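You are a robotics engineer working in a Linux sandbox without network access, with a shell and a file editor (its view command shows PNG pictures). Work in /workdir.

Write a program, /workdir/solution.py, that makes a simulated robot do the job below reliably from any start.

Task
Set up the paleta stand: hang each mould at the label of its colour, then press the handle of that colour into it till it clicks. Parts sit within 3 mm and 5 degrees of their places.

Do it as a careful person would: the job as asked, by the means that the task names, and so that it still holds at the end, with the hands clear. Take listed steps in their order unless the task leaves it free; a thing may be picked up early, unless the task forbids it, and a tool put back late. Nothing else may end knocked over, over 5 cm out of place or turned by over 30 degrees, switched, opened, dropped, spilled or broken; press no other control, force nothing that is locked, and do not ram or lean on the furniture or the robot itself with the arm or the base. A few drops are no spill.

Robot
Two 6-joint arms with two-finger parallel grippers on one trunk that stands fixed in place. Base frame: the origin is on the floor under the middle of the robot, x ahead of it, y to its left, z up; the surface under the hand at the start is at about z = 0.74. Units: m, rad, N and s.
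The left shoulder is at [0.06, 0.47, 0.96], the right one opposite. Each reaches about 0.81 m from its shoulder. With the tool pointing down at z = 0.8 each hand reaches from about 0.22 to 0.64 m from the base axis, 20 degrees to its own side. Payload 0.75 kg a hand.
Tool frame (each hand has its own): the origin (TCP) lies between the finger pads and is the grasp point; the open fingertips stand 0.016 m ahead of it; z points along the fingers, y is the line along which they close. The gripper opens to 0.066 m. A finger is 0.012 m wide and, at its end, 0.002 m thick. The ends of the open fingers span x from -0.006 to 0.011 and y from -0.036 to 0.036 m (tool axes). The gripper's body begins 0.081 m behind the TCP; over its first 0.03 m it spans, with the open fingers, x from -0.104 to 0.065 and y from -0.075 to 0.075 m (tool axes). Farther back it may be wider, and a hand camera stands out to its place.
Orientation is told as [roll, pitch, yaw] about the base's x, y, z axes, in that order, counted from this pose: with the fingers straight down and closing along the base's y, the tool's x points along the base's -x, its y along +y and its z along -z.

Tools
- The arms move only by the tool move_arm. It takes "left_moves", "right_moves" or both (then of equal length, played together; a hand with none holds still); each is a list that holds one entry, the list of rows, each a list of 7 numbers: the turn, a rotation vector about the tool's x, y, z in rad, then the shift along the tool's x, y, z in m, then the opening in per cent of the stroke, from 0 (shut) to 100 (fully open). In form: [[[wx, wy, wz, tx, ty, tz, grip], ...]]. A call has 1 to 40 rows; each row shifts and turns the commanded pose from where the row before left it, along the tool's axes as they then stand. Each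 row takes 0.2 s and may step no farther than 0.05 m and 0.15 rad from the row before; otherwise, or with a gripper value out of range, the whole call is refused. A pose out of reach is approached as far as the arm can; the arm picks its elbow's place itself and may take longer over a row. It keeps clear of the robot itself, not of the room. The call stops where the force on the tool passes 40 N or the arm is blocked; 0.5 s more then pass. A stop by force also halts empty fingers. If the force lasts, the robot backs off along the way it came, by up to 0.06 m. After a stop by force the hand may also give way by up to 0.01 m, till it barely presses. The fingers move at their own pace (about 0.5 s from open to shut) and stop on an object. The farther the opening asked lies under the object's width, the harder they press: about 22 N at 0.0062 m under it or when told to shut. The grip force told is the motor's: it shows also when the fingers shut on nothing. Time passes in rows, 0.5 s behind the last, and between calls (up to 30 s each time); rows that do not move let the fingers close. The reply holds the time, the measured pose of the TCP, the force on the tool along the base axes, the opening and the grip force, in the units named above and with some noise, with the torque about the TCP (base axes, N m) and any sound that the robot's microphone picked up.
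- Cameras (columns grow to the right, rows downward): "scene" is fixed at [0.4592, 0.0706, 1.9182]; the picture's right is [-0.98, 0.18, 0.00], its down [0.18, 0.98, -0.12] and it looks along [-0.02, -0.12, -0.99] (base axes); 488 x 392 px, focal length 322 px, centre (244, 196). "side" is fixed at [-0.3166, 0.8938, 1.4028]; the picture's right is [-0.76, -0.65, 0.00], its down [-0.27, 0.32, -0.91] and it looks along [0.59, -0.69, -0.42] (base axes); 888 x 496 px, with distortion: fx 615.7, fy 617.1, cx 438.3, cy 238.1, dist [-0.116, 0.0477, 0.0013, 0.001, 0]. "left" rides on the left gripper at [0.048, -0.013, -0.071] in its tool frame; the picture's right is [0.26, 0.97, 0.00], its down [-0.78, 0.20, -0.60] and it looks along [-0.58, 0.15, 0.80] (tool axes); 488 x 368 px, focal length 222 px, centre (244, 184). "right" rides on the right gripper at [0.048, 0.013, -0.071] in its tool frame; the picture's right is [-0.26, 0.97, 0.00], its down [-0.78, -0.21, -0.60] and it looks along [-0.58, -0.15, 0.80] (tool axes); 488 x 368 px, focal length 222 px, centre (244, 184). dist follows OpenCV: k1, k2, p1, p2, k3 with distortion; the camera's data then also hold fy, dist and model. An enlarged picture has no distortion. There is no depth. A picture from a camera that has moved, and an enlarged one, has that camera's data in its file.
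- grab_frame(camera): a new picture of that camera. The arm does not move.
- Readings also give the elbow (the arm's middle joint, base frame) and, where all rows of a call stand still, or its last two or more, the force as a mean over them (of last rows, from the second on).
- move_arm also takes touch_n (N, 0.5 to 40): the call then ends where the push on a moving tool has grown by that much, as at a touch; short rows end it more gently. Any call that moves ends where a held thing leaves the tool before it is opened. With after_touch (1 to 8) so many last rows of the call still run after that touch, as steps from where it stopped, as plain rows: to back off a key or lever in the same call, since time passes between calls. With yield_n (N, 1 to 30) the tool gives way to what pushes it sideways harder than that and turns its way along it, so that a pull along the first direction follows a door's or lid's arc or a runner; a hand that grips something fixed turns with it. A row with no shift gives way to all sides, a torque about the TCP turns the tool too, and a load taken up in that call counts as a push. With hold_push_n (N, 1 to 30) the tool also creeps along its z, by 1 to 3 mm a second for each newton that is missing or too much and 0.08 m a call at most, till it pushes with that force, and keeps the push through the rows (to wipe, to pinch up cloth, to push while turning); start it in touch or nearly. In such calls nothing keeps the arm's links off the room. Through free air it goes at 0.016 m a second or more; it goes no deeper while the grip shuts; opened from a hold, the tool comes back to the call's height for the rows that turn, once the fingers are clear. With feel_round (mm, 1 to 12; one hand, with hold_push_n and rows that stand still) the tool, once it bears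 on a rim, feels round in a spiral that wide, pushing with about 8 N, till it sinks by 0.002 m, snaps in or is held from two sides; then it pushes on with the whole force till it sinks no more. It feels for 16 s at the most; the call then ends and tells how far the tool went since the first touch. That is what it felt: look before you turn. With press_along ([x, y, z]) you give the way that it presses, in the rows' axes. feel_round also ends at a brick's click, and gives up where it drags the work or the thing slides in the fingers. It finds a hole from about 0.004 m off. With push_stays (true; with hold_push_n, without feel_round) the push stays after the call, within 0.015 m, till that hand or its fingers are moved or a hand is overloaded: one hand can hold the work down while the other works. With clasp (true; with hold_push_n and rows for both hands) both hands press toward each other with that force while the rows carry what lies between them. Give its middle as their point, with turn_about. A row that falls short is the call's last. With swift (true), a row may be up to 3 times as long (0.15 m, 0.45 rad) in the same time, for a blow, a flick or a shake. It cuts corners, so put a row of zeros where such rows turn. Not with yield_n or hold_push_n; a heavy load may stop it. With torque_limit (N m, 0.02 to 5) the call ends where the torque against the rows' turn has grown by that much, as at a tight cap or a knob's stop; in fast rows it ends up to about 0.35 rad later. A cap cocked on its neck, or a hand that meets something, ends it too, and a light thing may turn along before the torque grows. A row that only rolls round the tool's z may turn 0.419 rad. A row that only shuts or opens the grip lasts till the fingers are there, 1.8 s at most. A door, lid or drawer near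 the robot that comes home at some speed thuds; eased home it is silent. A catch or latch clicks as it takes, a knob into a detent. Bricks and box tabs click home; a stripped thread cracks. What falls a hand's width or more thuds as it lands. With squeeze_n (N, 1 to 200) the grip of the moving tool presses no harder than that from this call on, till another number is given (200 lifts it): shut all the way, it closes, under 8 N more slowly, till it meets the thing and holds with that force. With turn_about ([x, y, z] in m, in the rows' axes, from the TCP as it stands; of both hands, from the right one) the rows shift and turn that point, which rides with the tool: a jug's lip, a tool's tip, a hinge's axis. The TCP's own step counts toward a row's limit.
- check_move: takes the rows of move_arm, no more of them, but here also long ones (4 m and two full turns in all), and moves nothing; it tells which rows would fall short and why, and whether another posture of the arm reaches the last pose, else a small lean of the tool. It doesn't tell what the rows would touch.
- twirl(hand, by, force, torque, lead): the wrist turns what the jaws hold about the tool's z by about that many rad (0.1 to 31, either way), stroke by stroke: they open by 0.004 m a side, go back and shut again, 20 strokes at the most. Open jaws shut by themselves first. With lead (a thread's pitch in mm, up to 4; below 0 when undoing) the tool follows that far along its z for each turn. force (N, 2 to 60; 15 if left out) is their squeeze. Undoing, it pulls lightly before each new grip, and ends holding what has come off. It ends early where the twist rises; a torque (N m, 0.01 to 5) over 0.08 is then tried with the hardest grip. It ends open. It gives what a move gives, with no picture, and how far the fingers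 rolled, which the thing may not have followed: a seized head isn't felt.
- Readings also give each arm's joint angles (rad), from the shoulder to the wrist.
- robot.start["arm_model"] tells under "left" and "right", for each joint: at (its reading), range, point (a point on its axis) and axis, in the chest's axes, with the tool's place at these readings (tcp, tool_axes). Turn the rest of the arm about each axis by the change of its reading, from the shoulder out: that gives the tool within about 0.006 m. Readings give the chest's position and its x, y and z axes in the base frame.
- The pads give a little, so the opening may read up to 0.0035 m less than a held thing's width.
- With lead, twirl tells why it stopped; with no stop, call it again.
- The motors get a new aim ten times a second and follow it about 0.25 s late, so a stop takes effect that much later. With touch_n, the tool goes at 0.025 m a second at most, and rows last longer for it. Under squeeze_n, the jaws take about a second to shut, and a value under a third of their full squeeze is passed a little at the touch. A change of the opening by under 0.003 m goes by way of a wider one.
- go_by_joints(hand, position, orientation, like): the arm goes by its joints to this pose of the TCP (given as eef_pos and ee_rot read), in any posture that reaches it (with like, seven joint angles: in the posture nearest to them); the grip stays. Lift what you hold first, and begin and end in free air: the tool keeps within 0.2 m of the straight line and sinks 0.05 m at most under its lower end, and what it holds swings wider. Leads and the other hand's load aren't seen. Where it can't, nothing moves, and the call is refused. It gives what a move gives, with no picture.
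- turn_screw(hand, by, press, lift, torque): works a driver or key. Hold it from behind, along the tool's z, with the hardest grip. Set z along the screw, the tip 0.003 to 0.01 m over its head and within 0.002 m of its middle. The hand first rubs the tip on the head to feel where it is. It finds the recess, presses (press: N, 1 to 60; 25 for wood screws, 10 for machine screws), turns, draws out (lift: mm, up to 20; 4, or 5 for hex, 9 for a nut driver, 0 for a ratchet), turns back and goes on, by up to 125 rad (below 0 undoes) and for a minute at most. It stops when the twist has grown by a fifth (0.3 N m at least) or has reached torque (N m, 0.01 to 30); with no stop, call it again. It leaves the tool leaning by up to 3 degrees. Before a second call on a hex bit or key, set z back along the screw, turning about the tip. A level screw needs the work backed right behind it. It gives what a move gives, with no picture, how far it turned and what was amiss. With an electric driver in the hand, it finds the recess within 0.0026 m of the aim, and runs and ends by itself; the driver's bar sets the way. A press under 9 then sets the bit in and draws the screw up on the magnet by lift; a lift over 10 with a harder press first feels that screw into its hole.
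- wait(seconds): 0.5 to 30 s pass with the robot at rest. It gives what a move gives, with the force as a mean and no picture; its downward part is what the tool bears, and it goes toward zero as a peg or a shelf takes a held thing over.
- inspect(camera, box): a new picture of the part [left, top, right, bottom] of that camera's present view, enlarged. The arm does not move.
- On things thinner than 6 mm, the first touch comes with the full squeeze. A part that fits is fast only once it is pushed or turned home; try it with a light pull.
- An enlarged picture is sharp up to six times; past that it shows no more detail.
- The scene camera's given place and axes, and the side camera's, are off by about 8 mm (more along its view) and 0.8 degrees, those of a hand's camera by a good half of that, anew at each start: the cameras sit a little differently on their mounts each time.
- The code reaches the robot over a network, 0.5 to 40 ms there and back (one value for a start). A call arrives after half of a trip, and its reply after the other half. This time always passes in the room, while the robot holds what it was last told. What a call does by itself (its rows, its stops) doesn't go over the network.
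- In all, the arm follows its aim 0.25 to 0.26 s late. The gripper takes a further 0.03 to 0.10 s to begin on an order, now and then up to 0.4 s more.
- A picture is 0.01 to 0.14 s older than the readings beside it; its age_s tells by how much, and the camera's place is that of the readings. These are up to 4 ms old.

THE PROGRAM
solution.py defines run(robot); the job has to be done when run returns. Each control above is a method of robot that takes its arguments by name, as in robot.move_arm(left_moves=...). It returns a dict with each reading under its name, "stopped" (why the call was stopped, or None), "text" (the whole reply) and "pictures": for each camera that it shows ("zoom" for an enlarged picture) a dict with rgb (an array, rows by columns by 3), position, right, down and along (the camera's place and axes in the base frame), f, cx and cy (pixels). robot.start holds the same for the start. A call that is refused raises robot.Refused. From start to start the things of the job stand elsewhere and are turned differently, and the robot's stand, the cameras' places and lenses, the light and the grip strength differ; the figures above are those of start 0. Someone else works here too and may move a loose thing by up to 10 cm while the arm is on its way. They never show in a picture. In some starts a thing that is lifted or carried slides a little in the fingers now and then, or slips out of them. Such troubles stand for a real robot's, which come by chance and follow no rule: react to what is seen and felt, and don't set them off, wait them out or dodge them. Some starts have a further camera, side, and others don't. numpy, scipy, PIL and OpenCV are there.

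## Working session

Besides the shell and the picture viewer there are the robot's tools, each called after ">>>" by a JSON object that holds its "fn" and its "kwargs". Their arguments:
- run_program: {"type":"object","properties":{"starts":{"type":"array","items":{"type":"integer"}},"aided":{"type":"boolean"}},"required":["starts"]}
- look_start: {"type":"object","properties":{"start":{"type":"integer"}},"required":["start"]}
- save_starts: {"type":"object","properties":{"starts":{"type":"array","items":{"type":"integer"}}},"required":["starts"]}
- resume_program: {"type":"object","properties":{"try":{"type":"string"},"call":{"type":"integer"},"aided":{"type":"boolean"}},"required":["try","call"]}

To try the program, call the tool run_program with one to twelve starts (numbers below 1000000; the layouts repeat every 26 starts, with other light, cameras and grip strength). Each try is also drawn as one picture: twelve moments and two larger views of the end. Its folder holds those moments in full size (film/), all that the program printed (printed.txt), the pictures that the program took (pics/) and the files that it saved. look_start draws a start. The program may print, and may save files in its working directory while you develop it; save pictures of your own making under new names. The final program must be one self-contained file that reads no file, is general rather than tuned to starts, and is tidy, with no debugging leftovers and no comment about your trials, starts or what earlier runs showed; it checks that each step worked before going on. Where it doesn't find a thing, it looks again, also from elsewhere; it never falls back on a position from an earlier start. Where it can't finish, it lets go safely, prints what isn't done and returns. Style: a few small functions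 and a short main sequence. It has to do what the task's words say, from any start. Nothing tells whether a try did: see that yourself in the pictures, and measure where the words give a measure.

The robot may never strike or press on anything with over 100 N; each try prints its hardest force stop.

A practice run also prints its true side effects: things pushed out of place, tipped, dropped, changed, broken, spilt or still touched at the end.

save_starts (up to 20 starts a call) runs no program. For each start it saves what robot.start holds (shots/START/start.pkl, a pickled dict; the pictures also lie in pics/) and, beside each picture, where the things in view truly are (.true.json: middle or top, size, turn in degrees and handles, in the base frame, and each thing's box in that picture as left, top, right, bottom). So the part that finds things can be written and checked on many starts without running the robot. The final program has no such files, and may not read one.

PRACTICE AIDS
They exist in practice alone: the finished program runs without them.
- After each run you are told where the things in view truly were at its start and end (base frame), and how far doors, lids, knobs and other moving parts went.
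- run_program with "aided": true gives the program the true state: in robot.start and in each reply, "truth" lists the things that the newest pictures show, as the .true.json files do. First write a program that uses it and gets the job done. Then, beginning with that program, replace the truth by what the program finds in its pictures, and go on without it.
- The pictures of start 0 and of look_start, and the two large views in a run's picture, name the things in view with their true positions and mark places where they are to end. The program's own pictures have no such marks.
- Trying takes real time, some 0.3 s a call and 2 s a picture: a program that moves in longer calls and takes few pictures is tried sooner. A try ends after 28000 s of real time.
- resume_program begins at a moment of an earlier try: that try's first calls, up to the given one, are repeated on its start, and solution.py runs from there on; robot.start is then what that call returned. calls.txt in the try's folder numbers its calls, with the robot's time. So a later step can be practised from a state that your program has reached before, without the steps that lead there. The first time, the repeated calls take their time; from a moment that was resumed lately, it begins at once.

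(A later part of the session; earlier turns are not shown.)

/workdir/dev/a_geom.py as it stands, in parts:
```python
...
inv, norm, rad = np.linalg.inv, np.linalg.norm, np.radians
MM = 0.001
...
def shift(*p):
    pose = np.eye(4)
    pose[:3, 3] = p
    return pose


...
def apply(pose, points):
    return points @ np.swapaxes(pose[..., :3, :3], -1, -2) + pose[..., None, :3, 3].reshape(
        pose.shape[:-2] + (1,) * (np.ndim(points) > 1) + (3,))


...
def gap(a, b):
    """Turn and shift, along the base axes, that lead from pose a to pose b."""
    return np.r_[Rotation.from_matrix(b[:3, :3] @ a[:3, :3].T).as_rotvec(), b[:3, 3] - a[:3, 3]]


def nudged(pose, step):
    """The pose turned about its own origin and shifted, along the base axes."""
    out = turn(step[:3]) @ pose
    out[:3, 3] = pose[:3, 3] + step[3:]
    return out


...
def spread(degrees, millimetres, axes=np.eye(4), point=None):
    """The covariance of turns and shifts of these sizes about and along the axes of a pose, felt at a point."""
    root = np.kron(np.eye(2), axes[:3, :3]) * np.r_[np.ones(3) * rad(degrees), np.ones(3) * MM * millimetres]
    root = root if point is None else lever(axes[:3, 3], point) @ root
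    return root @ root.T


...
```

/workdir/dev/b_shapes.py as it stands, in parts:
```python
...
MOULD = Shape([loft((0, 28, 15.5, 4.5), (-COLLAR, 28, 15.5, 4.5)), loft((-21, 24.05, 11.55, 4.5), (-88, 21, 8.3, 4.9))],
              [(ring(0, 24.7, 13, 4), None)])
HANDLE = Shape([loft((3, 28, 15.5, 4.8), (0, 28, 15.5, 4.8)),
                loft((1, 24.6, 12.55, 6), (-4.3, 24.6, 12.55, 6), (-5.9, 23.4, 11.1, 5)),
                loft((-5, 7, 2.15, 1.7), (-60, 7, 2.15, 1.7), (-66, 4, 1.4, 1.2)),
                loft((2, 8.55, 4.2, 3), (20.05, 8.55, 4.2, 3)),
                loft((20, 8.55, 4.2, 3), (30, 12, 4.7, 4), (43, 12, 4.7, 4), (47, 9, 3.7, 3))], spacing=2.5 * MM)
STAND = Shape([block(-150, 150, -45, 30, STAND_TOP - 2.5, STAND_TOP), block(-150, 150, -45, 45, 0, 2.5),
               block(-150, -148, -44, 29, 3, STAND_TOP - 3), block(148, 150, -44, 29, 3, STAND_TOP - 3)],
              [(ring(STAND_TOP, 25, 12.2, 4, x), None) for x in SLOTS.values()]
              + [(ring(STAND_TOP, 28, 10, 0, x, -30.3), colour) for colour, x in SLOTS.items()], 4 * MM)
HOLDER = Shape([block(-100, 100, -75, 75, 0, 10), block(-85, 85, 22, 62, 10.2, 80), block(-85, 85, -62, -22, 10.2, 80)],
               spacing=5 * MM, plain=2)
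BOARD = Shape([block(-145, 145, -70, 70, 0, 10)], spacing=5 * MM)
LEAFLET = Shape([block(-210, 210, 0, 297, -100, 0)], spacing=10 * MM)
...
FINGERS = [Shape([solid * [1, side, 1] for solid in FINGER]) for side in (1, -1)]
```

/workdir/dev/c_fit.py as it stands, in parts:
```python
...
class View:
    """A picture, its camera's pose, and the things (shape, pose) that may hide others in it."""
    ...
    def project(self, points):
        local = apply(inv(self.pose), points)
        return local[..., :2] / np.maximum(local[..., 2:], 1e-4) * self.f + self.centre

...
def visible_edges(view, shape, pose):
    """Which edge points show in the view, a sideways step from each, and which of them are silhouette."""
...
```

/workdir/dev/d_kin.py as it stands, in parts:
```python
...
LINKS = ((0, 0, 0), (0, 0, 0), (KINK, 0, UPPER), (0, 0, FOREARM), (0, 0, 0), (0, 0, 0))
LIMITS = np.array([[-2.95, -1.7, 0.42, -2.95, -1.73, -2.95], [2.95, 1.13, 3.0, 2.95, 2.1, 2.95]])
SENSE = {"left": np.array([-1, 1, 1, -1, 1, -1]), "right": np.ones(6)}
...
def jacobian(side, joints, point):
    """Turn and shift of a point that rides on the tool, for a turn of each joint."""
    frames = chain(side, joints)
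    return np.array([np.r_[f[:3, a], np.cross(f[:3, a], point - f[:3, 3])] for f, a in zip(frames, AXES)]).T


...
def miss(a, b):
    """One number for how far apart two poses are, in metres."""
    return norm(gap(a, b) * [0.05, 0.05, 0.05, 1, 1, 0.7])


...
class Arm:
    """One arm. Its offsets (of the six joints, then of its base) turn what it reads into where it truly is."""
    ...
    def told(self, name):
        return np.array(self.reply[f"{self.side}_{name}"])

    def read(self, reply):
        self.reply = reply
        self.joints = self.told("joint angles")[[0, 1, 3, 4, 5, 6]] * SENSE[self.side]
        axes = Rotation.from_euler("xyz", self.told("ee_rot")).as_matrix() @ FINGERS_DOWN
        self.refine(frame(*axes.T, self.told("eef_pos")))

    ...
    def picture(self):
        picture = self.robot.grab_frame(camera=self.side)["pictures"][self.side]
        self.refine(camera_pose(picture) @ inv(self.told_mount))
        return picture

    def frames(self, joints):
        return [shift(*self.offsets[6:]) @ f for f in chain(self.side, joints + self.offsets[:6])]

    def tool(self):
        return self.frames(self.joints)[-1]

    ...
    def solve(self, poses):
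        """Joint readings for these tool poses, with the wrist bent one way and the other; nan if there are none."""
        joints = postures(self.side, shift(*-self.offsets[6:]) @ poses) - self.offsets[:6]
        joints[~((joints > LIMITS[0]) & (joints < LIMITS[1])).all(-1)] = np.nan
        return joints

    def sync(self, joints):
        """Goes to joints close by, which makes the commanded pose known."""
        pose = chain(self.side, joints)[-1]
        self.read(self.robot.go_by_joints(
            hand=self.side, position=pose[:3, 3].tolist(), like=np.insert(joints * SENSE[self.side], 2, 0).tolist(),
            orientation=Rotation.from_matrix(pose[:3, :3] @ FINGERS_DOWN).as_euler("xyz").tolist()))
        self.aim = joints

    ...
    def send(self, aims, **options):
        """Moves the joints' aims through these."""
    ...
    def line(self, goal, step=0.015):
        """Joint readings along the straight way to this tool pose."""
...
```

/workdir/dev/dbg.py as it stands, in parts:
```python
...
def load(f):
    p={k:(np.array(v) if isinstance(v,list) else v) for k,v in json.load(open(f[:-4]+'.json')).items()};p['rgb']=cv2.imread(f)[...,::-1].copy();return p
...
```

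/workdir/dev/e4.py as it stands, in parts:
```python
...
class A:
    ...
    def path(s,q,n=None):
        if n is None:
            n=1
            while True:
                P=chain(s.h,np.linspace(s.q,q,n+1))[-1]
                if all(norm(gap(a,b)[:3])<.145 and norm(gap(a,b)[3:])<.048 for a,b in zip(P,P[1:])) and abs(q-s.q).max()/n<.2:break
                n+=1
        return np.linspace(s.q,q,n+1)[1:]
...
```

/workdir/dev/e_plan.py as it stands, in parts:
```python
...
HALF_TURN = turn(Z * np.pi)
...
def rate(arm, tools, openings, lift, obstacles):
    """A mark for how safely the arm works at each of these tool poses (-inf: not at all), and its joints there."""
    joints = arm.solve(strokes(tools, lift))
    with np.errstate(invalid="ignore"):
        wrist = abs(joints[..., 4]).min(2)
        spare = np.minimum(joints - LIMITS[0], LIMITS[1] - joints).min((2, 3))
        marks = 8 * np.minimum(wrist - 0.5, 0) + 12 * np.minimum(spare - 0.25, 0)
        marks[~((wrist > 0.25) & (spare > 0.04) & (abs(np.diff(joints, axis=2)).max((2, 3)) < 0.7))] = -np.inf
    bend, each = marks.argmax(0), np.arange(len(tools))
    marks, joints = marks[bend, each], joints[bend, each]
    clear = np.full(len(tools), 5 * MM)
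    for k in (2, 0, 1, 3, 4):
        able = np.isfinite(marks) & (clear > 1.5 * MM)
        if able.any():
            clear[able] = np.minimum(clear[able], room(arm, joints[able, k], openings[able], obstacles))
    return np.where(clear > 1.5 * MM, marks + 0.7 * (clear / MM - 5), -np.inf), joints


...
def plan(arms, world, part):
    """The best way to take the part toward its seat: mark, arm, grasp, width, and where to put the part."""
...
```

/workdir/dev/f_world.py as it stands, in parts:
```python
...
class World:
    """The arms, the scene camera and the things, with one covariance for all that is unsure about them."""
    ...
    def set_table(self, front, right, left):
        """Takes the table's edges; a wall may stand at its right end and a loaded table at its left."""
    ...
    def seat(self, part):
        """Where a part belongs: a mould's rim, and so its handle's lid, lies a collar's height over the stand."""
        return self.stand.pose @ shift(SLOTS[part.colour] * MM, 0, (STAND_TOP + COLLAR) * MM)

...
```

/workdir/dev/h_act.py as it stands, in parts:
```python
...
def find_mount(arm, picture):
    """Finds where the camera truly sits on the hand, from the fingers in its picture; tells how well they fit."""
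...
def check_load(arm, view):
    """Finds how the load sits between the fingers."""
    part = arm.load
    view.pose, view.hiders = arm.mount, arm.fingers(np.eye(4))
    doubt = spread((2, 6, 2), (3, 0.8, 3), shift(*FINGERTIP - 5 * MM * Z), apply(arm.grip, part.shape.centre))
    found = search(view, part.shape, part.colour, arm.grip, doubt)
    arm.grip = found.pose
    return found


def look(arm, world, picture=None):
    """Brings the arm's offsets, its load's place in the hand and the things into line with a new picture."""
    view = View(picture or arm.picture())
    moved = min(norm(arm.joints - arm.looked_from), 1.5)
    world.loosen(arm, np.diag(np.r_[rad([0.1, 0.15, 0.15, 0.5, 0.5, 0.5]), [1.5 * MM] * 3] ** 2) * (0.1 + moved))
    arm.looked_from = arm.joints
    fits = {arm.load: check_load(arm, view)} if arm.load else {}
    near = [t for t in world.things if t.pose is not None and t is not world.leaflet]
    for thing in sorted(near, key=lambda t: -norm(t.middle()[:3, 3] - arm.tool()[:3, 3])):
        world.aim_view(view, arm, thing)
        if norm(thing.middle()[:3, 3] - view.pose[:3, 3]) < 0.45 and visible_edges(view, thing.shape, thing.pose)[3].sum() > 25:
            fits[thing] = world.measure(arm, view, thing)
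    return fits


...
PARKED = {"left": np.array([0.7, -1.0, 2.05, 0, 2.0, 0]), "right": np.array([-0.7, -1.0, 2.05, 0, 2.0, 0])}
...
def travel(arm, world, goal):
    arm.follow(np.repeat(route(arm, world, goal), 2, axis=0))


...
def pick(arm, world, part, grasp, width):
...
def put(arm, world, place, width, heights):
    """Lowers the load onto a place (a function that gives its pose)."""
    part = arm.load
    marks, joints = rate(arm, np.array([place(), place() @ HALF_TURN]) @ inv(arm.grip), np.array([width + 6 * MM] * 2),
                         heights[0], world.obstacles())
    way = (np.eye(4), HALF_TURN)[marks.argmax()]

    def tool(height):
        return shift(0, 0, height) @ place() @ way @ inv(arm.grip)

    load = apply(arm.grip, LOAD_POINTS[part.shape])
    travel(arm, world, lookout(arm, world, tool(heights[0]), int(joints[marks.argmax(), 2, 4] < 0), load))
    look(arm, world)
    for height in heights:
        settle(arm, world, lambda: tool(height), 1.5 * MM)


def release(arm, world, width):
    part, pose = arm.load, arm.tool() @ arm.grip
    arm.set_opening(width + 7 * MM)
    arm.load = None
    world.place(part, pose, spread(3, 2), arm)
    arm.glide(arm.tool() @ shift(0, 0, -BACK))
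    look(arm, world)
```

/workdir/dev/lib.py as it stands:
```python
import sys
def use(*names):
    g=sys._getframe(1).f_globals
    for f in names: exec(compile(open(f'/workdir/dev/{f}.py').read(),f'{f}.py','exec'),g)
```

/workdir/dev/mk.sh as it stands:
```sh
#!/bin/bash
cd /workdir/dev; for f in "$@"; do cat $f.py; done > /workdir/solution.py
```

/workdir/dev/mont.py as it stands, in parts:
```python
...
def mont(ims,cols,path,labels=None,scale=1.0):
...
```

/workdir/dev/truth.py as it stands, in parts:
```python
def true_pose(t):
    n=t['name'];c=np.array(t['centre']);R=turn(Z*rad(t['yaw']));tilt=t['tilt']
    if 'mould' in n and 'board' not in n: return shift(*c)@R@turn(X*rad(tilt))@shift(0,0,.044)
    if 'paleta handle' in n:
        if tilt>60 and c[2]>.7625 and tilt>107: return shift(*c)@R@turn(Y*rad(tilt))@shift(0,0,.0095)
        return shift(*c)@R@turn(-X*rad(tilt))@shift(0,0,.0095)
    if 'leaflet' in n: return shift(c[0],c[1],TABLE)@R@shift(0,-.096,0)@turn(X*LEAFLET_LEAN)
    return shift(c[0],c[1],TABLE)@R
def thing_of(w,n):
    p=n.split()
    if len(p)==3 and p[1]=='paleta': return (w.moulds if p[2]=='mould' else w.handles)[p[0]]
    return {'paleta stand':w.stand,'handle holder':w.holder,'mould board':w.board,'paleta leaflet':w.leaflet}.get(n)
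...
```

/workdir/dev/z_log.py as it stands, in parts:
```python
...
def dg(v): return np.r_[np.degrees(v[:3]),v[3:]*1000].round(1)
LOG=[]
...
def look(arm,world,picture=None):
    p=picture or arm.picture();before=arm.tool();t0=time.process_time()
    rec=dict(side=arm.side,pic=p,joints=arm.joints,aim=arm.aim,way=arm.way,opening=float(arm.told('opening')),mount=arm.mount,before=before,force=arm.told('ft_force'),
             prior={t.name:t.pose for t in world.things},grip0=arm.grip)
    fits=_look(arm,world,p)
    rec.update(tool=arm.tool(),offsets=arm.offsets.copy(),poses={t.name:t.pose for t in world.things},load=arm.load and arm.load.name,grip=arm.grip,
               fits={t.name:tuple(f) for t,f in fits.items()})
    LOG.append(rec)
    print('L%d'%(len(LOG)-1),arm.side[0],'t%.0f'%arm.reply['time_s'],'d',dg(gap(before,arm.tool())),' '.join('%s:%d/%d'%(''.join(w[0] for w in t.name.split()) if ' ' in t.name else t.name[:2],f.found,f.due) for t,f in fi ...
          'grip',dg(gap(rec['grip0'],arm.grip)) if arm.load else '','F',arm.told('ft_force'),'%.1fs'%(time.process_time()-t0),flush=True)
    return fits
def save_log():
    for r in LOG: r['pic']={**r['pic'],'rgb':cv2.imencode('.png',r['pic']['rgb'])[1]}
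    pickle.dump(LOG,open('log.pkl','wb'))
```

```bash
cd /workdir; head -32 runs/017_start0/printed.txt | cut -c1-220
```

```text
mount 0.9649773286694433
L0 l t0 d [ 1.  -1.1 -1.5  2.8 -0.8 -1. ] st:154/170 gm:120/128 ym:103/128 grip  F [-0.5  0.5  0.4] 0.1s
L1 l t1 d [0. 0. 0. 0. 0. 0.]  grip  F [ 5.9 -7.4  3.2] 0.0s
mount 0.8944476447377121
L2 r t0 d [ 2.3 -0.7 -1.9 -0.1  5.4  8.3] st:81/173 ho:93/108 grip  F [ 0.4 -0.2 -1. ] 0.2s
L3 r t2 d [ 0.  -0.3 -0.1 -0.3 -0.3  0.3] st:57/138 ho:92/108 grip  F [6.7 5.3 2.8] 0.2s
green -1.8584804640247177 0.056 None [[   0.  -100.     0.     0. ]
 [ -79.3    0.   -60.9    1.1]
 [  60.9    0.   -79.3   -0.3]
 [   0.     0.     0.   100. ]]
L4 l t8 d [-0.   0.  -0.4 -2.2  0.6 -0.1] pm:95/105 bo:18/23 ym:41/44 wm:98/107 gm:72/76 grip  F [ 1.8 -0.9  4.4] 0.2s
L5 l t11 d [-0.  -0.   0.   0.3  0.2  0.1] pm:30/35 wm:55/70 ym:62/81 bo:3/26 gm:87/91 grip  F [-5.1  4.5  2.7] 0.3s
L6 l t12 d [-0.   0.1 -0.1 -0.1 -0.2  0.2] ym:21/28 wm:35/50 bo:0/17 gm:75/86 grip  F [-5.6  4.8  3.8] 0.2s
L7 l t13 d [ 0.1 -0.  -0.   0.1  0.3 -0.1] wm:16/29 bo:0/12 gm:75/84 grip  F [-4.6  3.5  4.3] 0.1s
L8 l t16 d [-0.1 -0.1 -0.1 -0.  -0.2 -0.2] gm:81/100 pm:23/24 ym:40/55 wm:53/68 grip [-0.1 -1.7 -0.  -0.3  0.1 -0.3] F [ 6.  -4.8 -5.3] 0.3s
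open 0.0551
L9 l t23 d [ 0.1 -0.  -0.1  0.1 -0.3 -0.7] gm:85/103 bo:35/35 st:45/46 grip [ 0.1  1.2  0.   0.1  0.1 -0.4] F [ 3.4 -4.5 -2.3] 0.1s
L10 l t26 d [-0.1 -0.1 -0.1  0.6  0.1  0.5] gm:84/100 bo:20/20 st:126/146 grip [-0.2 -0.9  0.1  0.1 -0.   0.1] F [-6.1  7.7  0.4] 0.1s
L11 l t27 d [0.1 0.  0.  0.2 0.  0.2] gm:86/103 st:138/147 grip [ 0.   1.1 -0.  -0.1  0.   0.1] F [ 8.1 -8.5 -1.8] 0.1s
L12 l t28 d [-0.  -0.  -0.   0.1 -0.3  0.2] gm:84/100 bo:21/21 st:136/143 grip [-0.1 -1.2 -0.   0.1 -0.  -0. ] F [-8.3  9.6 -0.8] 0.1s
L13 l t29 d [-0.1  0.1  0.  -0.5  0.1 -0.6] gm:86/103 bo:19/19 st:133/138 grip [-0.3  0.8  0.  -0.1 -0.  -0.1] F [ 10.8 -12.3  -0.8] 0.1s
L14 l t29 d [ 0.  -0.1 -0.   0.4 -0.1  0.6] gm:87/103 bo:20/20 st:134/139 grip [ 0.1  0.3 -0.1 -0.   0.   0.1] F [-7.9  9.6 -0.6] 0.1s
L15 l t31 d [ 0.1  0.   0.  -0.1  0.2 -0.3] gm:85/100 st:101/119 grip [-0.  -0.9  0.1  0.1  0.  -0.1] F [ 0.4 -1.6  2.2] 0.0s
L16 l t33 d [ 0.1  0.1  0.   0.1  0.2 -0.6] gm:85/103 st:100/123 grip [ 0.3  1.  -0.  -0.1  0.  -0. ] F [-7.1  7.5  2.7] 0.0s
L17 l t34 d [ 0.1  0.  -0.  -0.2 -0.2 -0.3] gm:84/100 st:106/119 grip [-0.1 -1.1  0.   0.1 -0.   0. ] F [ 4.8 -5.8 -5.7] 0.0s
L18 l t35 d [ 0.  -0.  -0.   0.2 -0.1  0.1] gm:84/103 st:89/109 grip [ 0.1  1.2  0.  -0.1  0.  -0. ] F [ 6.1 -8.9 -4.8] 0.0s
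L19 l t36 d [-0.   0.   0.   0.2 -0.1  0.1] gm:84/100 st:110/126 grip [-0.1 -1.2 -0.   0.1 -0.   0. ] F [ 0.6 -1.3 -5.7] 0.1s
L20 l t38 d [ 0.   0.2  0.1 -1.2  0.6 -0.3] gm:83/103 st:84/124 grip [ 0.3  0.9  0.  -0.1  0.1 -0. ] F [ 3.2 -2.2  2.2] 0.2s
L21 l t41 d [-0.  -0.3 -0.4  0.  -0.5  0.3] bo:19/19 st:119/181 gm:66/85 grip  F [ 8.  -9.4 -3.9] 0.2s
green off seat [ -1.1  -0.3 179.5   0.7  -0.7   0.2]
pink -7.389585450194206 0.056 None [[   0.  -100.     0.     0. ]
 [ -38.3    0.   -92.4    1.6]
```

View /workdir/runs/017_start0/film.png

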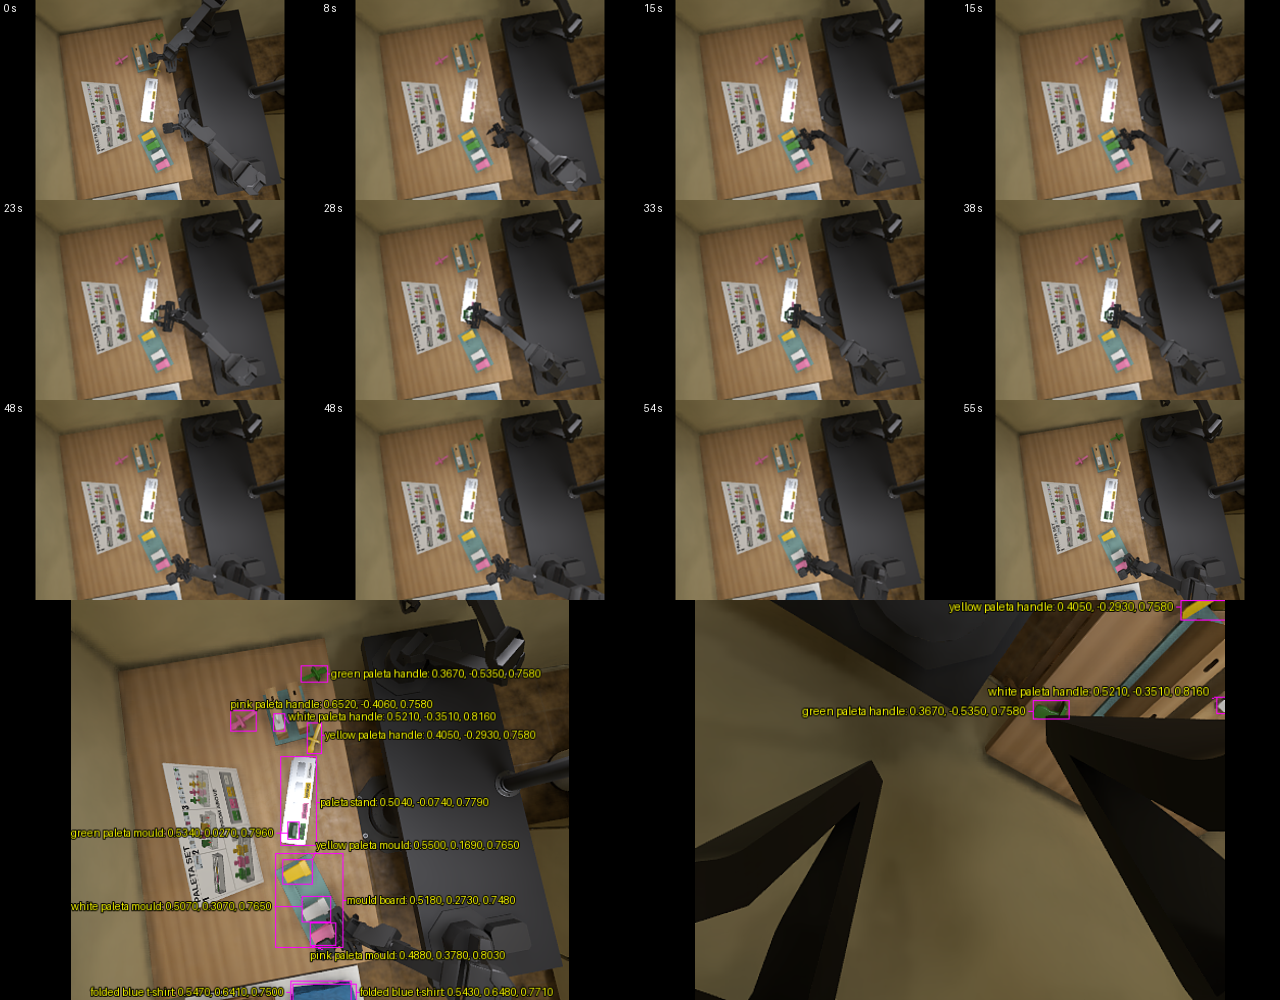

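```bash
cd /workdir/dev; cat > show.py <<'E'
from lib import use
use('a_geom','b_shapes','c_fit','d_kin','dbg')
def shape_of(n): return {'stand':STAND,'holder':HOLDER,'board':BOARD,'leaflet':LEAFLET}.get(n) or (MOULD if 'mould' in n else HANDLE)
def loadlog(run):
    L=pickle.load(open(glob.glob(f'/workdir/runs/{run}*/log.pkl')[0],'rb'))
    for r in L: r['pic']['rgb']=cv2.imdecode(r['pic']['rgb'],1)
    return L
def overlay(r,k=1.3,gam=.8):
    v=View(r['pic'],r['tool']@r['mount']);items=[(shape_of(n),p) for n,p in r['poses'].items() if p is not None and n!='leaflet']
    if r['load']: items.append((shape_of(r['load']),r['tool']@r['grip']))
    fing=[(s,r['tool']@shift(0,k_*r['opening']/2,0)) for s,k_ in zip(FINGERS,(1,-1))]
    im=(np.clip(v.rgb,0,1)**gam*255).astype('u1');im=cv2.resize(im,None,fx=k,fy=k,interpolation=cv2.INTER_CUBIC)
    for it in items:
        v.hiders=fing+[o for o in items if o is not it]
        idx,side,outer,w=visible_edges(v,*it)
        if not len(idx):continue
        u=(v.project(apply(it[1],it[0].points[idx]))+.5)*k-.5
        for p,o in zip(u,outer): cv2.circle(im,(int(p[0]*16),int(p[1]*16)),14,(255,0,0) if o else (0,80,255),-1,cv2.LINE_AA,4)
    return im
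if __name__=='__main__':
    L=loadlog(sys.argv[1]);ids=list(map(int,sys.argv[2:]))
    k=2 if len(ids)<=2 else 1.3 if len(ids)<=9 else .9
    mont([overlay(L[i],k) for i in ids],2 if len(ids) in(2,4) else min(len(ids),3 if len(ids)<=9 else 4),'/workdir/tmp/a.png',ids)
E
python3 show.py 017 4 7 8 9 12 20
```

```text
(no output)
```

View /workdir/tmp/a.png

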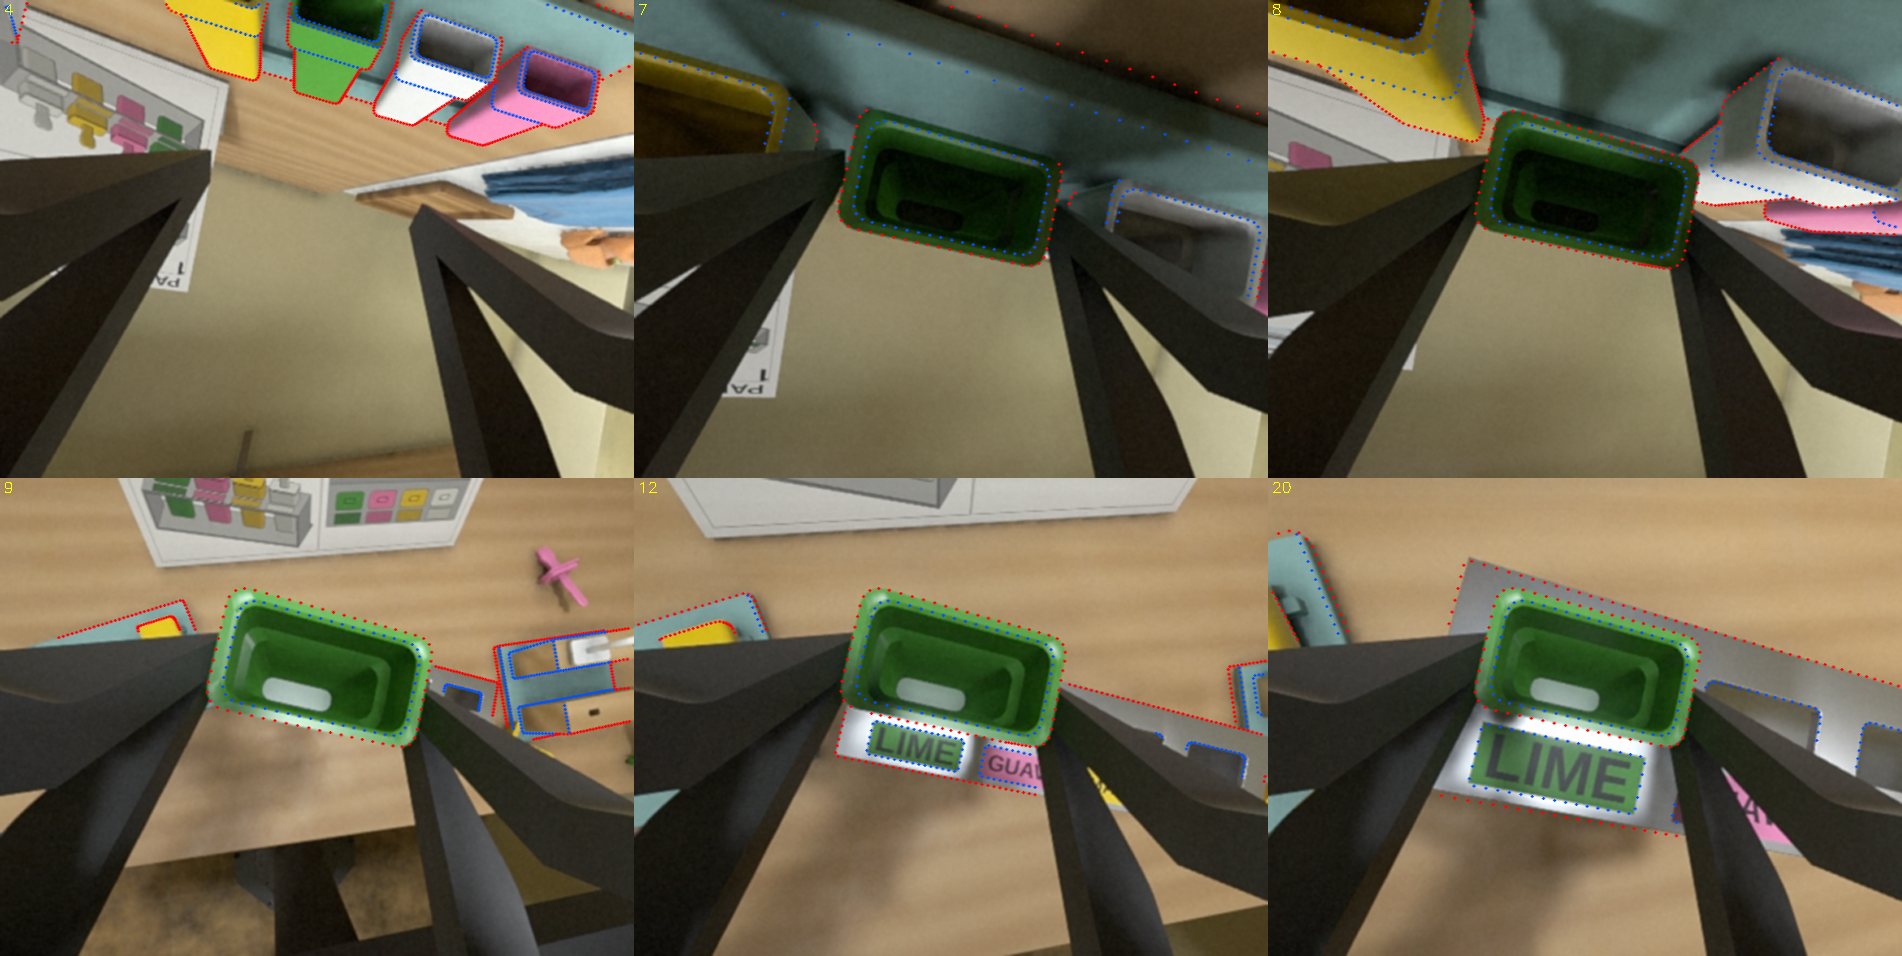

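```bash
cd /workdir/dev; python3 - <<'E'
s=open('d_kin.py').read()
s=s.replace("[-2.95, -1.7, 0.42,","[-2.95, -1.7, 0.36,")
open('d_kin.py','w').write(s)
s=open('e_plan.py').read()
s=s.replace("np.minimum(joints - LIMITS[0], LIMITS[1] - joints).min((2, 3))","np.minimum(joints - LIMITS[0] - [0, 0, 0.2, 0, 0, 0], LIMITS[1] - joints).min((2, 3))")
open('e_plan.py','w').write(s)
s=open('h_act.py').read()
s=s.replace("    arm.grip = found.pose\n","    arm.grip = nudged(arm.grip, gap(arm.grip, found.pose) * (1 if miss(arm.grip, found.pose) > 2 * MM else 0.3))\n")
s=s.replace("rad([0.1, 0.15, 0.15, 0.5, 0.5, 0.5]), [1.5 * MM] * 3] ** 2) * (0.1 + moved)","rad([0.1, 0.1, 0.1, 0.3, 0.3, 0.3]), [1 * MM] * 3] ** 2) * (0.1 + moved)")
s=s.replace("""    way = (np.eye(4), HALF_TURN)[marks.argmax()]
""","""    way = (np.eye(4), HALF_TURN)[marks.argmax()];print('put marks',marks)
""")
open('h_act.py','w').write(s)
s=open('z_log.py').read()
s+='''
MOVES=[]
_follow=Arm.follow
def follow(self,path,**o):
    q0=self.joints
    try: _follow(self,path,**o)
    finally: MOVES.append(dict(side=self.side,q0=q0,goal=path[-1],aim=self.aim,way=self.way,q=self.joints,bias=self.bias.copy(),n=len(path),look=len(LOG)))
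    e=gap(self.frames(path[-1])[-1],self.tool())
    print('   mv %3.0f err'%(1000*norm(gap(self.frames(q0)[-1],self.tool())[3:])),dg(e),(self.joints-path[-1])*1000,self.way.astype(int),[l for l in self.reply['text'].split('\\n') if not l.startswith(('left_','right_','chest','time'))])
Arm.follow=follow
def save_moves(): pickle.dump(MOVES,open('moves.pkl','wb'))
'''
open('z_log.py','w').write(s)
E
cat > e7.py <<'E'
def run(robot):
    try: go(robot)
    except Exception: traceback.print_exc(file=sys.stdout)
    save_log();save_moves()
import sys
def go(robot):
    w=World(robot);w.set_table(.32,-.69,.5)
    for t in robot.start['truth']:
        th=thing_of(w,t['name'])
        if th is not None: w.place(th,true_pose(t),spread((.1,.1,.5),(.7,.7,.3)) if th.shape is not HANDLE else spread(2,2))
    for c,h in w.handles.items():
        if c!='white': h.pose=None
    for a in w.arms:
        p=a.picture();print('mount',find_mount(a,p));look(a,w,p)
        a.sync(a.joints+[0,-.15,.08,0,.07,0]);look(a,w)
    L,R=w.arms
    R.follow([R.joints+[0,-.3,.2,0,.1,0],PARKED['right']]);last=L
    for part in (w.moulds['white'],w.handles['white']):
      for k in range(3):
        m,arm,grasp,width,place=plan(w.arms,w,part);print(part.name,arm.side,m,width,None if place is None else place*100,grasp*100)
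        if arm is not last: travel(last,w,PARKED[last.side]);last=arm
        pick(arm,w,part,grasp,width);print('open',arm.told('opening'))
        put(arm,w,lambda:w.seat(part) if place is None else place,width,((.08,.04,.003) if part.shape is MOULD else (.08,.03,.009)) if place is None else (.035,.002))
        if part.shape is HANDLE and place is None: break
        release(arm,w,width)
        print('off seat',dg(gap(w.seat(part) if place is None else place,part.pose)))
        if place is None: break
    top=arm.tool();grip=arm.grip
    for k in range(16):
        arm.follow(arm.line(shift(0,0,-.002*(k+1))@top)[-1:]) if k<3 else arm.send([arm.aim+np.linalg.solve(jacobian(arm.side,arm.joints,arm.tool()[:3,3]),[0,0,0,0,0,-.003])])
        look(arm,w)
        print(k,'seat',dg(gap(w.seat(part),arm.tool()@arm.grip)),'F',arm.told('ft_force'),[l for l in arm.reply['text'].split('\n') if not l.startswith(('left_','right_','chest','time'))],[x for x in arm.reply if not x.startswith(('left_','right_'))])
        if 'click' in arm.reply['text']: break
    release(arm,w,width);print('off seat',dg(gap(w.seat(part),part.pose)))
    travel(arm,w,PARKED[arm.side])
E
./mk.sh a_geom b_shapes c_fit d_kin e_plan f_world g_survey h_act truth z_log e7
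```

```text
(no output)
```

>>> {"fn": "run_program", "kwargs": {"starts": [0], "aided": true}}

```text
start 0: the program ran to its end; ended at 141 s after 163 calls; force stops 0; side effects: none; picture: runs/018_start0/film.png
truly, at the start (base frame, m): paleta stand middle [0.503, -0.073, 0.779], turned -107.0 degrees; green paleta mould middle [0.528, 0.238, 0.765], turned -73.0 degrees; pink paleta mould middle [0.486, 0.376, 0.765], turned -73.0 degrees; yellow paleta mould middle [0.55, 0.169, 0.765], turned -73.0 degrees; white paleta mould middle [0.507, 0.307, 0.765], turned -73.0 degrees; green paleta handle middle [0.367, -0.535, 0.758], turned 112.0 degrees; pink paleta handle middle [0.652, -0.406, 0.758], turned -71.0 degrees; yellow paleta handle middle [0.405, -0.293, 0.758], turned -31.0 degrees; white paleta handle middle [0.521, -0.351, 0.816], turned -85.0 degrees; handle holder middle [0.485, -0.4, 0.78], turned -85.0 degrees; mould board middle [0.518, 0.273, 0.748], turned -73.0 degrees
truly, at the end (base frame, m): paleta stand middle [0.501, -0.079, 0.779], turned -107.0 degrees; green paleta mould middle [0.528, 0.238, 0.765], turned -73.0 degrees; pink paleta mould middle [0.486, 0.376, 0.765], turned -73.0 degrees; yellow paleta mould middle [0.55, 0.169, 0.765], turned -73.0 degrees; white paleta mould middle [0.471, -0.18, 0.796], turned 73.0 degrees; green paleta handle middle [0.367, -0.535, 0.758], turned 112.0 degrees; pink paleta handle middle [0.652, -0.406, 0.758], turned -71.0 degrees; yellow paleta handle middle [0.405, -0.293, 0.758], turned -31.0 degrees; white paleta handle middle [0.471, -0.18, 0.831], turned -106.0 degrees
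 0.  -0.  -0.  -0.1] wh:32/57 ho:25/32 st:94/130 wm:7/12 grip [ 0.1  0.2  0.   0.2 -0.  -0.5] F [-3.9 -4.  22.8] 0.3s
11 seat [ 0.4  1.6 -0.4  2.4  0.3 -0.8] F [-3.9 -4.  22.8] ["right joints allow a turn about the tool's z of: [2.094, -3.84]"] ['stopped', 'text', 'time_s', "right joints allow a turn about the tool's z of", 'chest position', 'chest axes', 'truth', 'pictures']
L60 r t131 d [-0.  -0.1  0.   0.2 -0.1  0. ] wh:30/56 ho:25/32 st:57/125 wm:21/52 grip [-0.5  2.   0.  -0.1  0.3 -1.8] F [-3.7 -3.6 19.5] 0.5s
12 seat [ 1.3  3.6 -0.4  2.3  0.2 -4.9] F [-3.7 -3.6 19.5] ["right joints allow a turn about the tool's z of: [2.094, -3.84]"] ['stopped', 'text', 'time_s', "right joints allow a turn about the tool's z of", 'chest position', 'chest axes', 'truth', 'pictures']
L61 r t132 d [ 0.   0.  -0.  -0.2  0.1 -0.1] wh:19/53 ho:23/32 st:84/122 wm:13/51 grip [-0.2  0.5  0.1  0.   0.2 -0.4] F [ 0.7 -1.1 19.9] 0.3s
13 seat [ 1.8  3.9 -0.4  2.7  0.6 -8.1] F [ 0.7 -1.1 19.9] ["right joints allow a turn about the tool's z of: [2.094, -3.84]"] ['stopped', 'text', 'time_s', "right joints allow a turn about the tool's z of", 'chest position', 'chest axes', 'truth', 'pictures']
L62 r t133 d [ 0.   0.  -0.  -0.1 -0.  -0.1] wh:19/53 ho:24/31 st:85/121 wm:13/51 grip [-0.3  0.3  0.1 -0.   0.2 -0.3] F [-3.4 -4.2 20.6] 0.4s
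14 seat [ 2.2  4.1 -0.3  2.9  0.9 -9.3] F [-3.4 -4.2 20.6] ["right joints allow a turn about the tool's z of: [2.094, -3.84]"] ['stopped', 'text', 'time_s', "right joints allow a turn about the tool's z of", 'chest position', 'chest axes', 'truth', 'pictures']
L63 r t134 d [ 0.   0.  -0.  -0.2  0.   0. ] wh:16/52 ho:21/29 st:75/113 wm:15/50 grip [-0.  -0.1 -0.   0.2 -0.   0.2] F [ 1.  -1.1 18.6] 0.4s
15 seat [  2.2   4.   -0.3   3.    0.6 -13.5] F [ 1.  -1.1 18.6] ["right joints allow a turn about the tool's z of: [2.094, -3.84]"] ['stopped', 'text', 'time_s', "right joints allow a turn about the tool's z of", 'chest position', 'chest axes', 'truth', 'pictures']
   mv  39 err [ 0.3 -0.4  0.   1.4  1.4 -0.6] [ 0.5  2.1 -1.3  0.5 -8.5 -0.4] [-1 -1 -1 -1  1 -1] ["right joints allow a turn about the tool's z of: [2.094, -3.84]"]
L64 r t137 d [-0.1 -0.1  0.   0.3 -0.4  0.2] ho:30/38 st:109/146 wm:34/70 wh:11/15 grip  F [ 0.6  0.4 -5. ] 0.3s
off seat [  3.3   4.6   0.1   3.4  -0.3 -13.2]
   mv 551 err [-0.3 -0.2  0.4 -1.8  0.9  1.2] [ -4.   -8.1  -2.5  -1.    4.3 -11.4] [-1 -1  1  1  1 -1] ["right joints allow a turn about the tool's z of: [2.967, -2.967]"]
```

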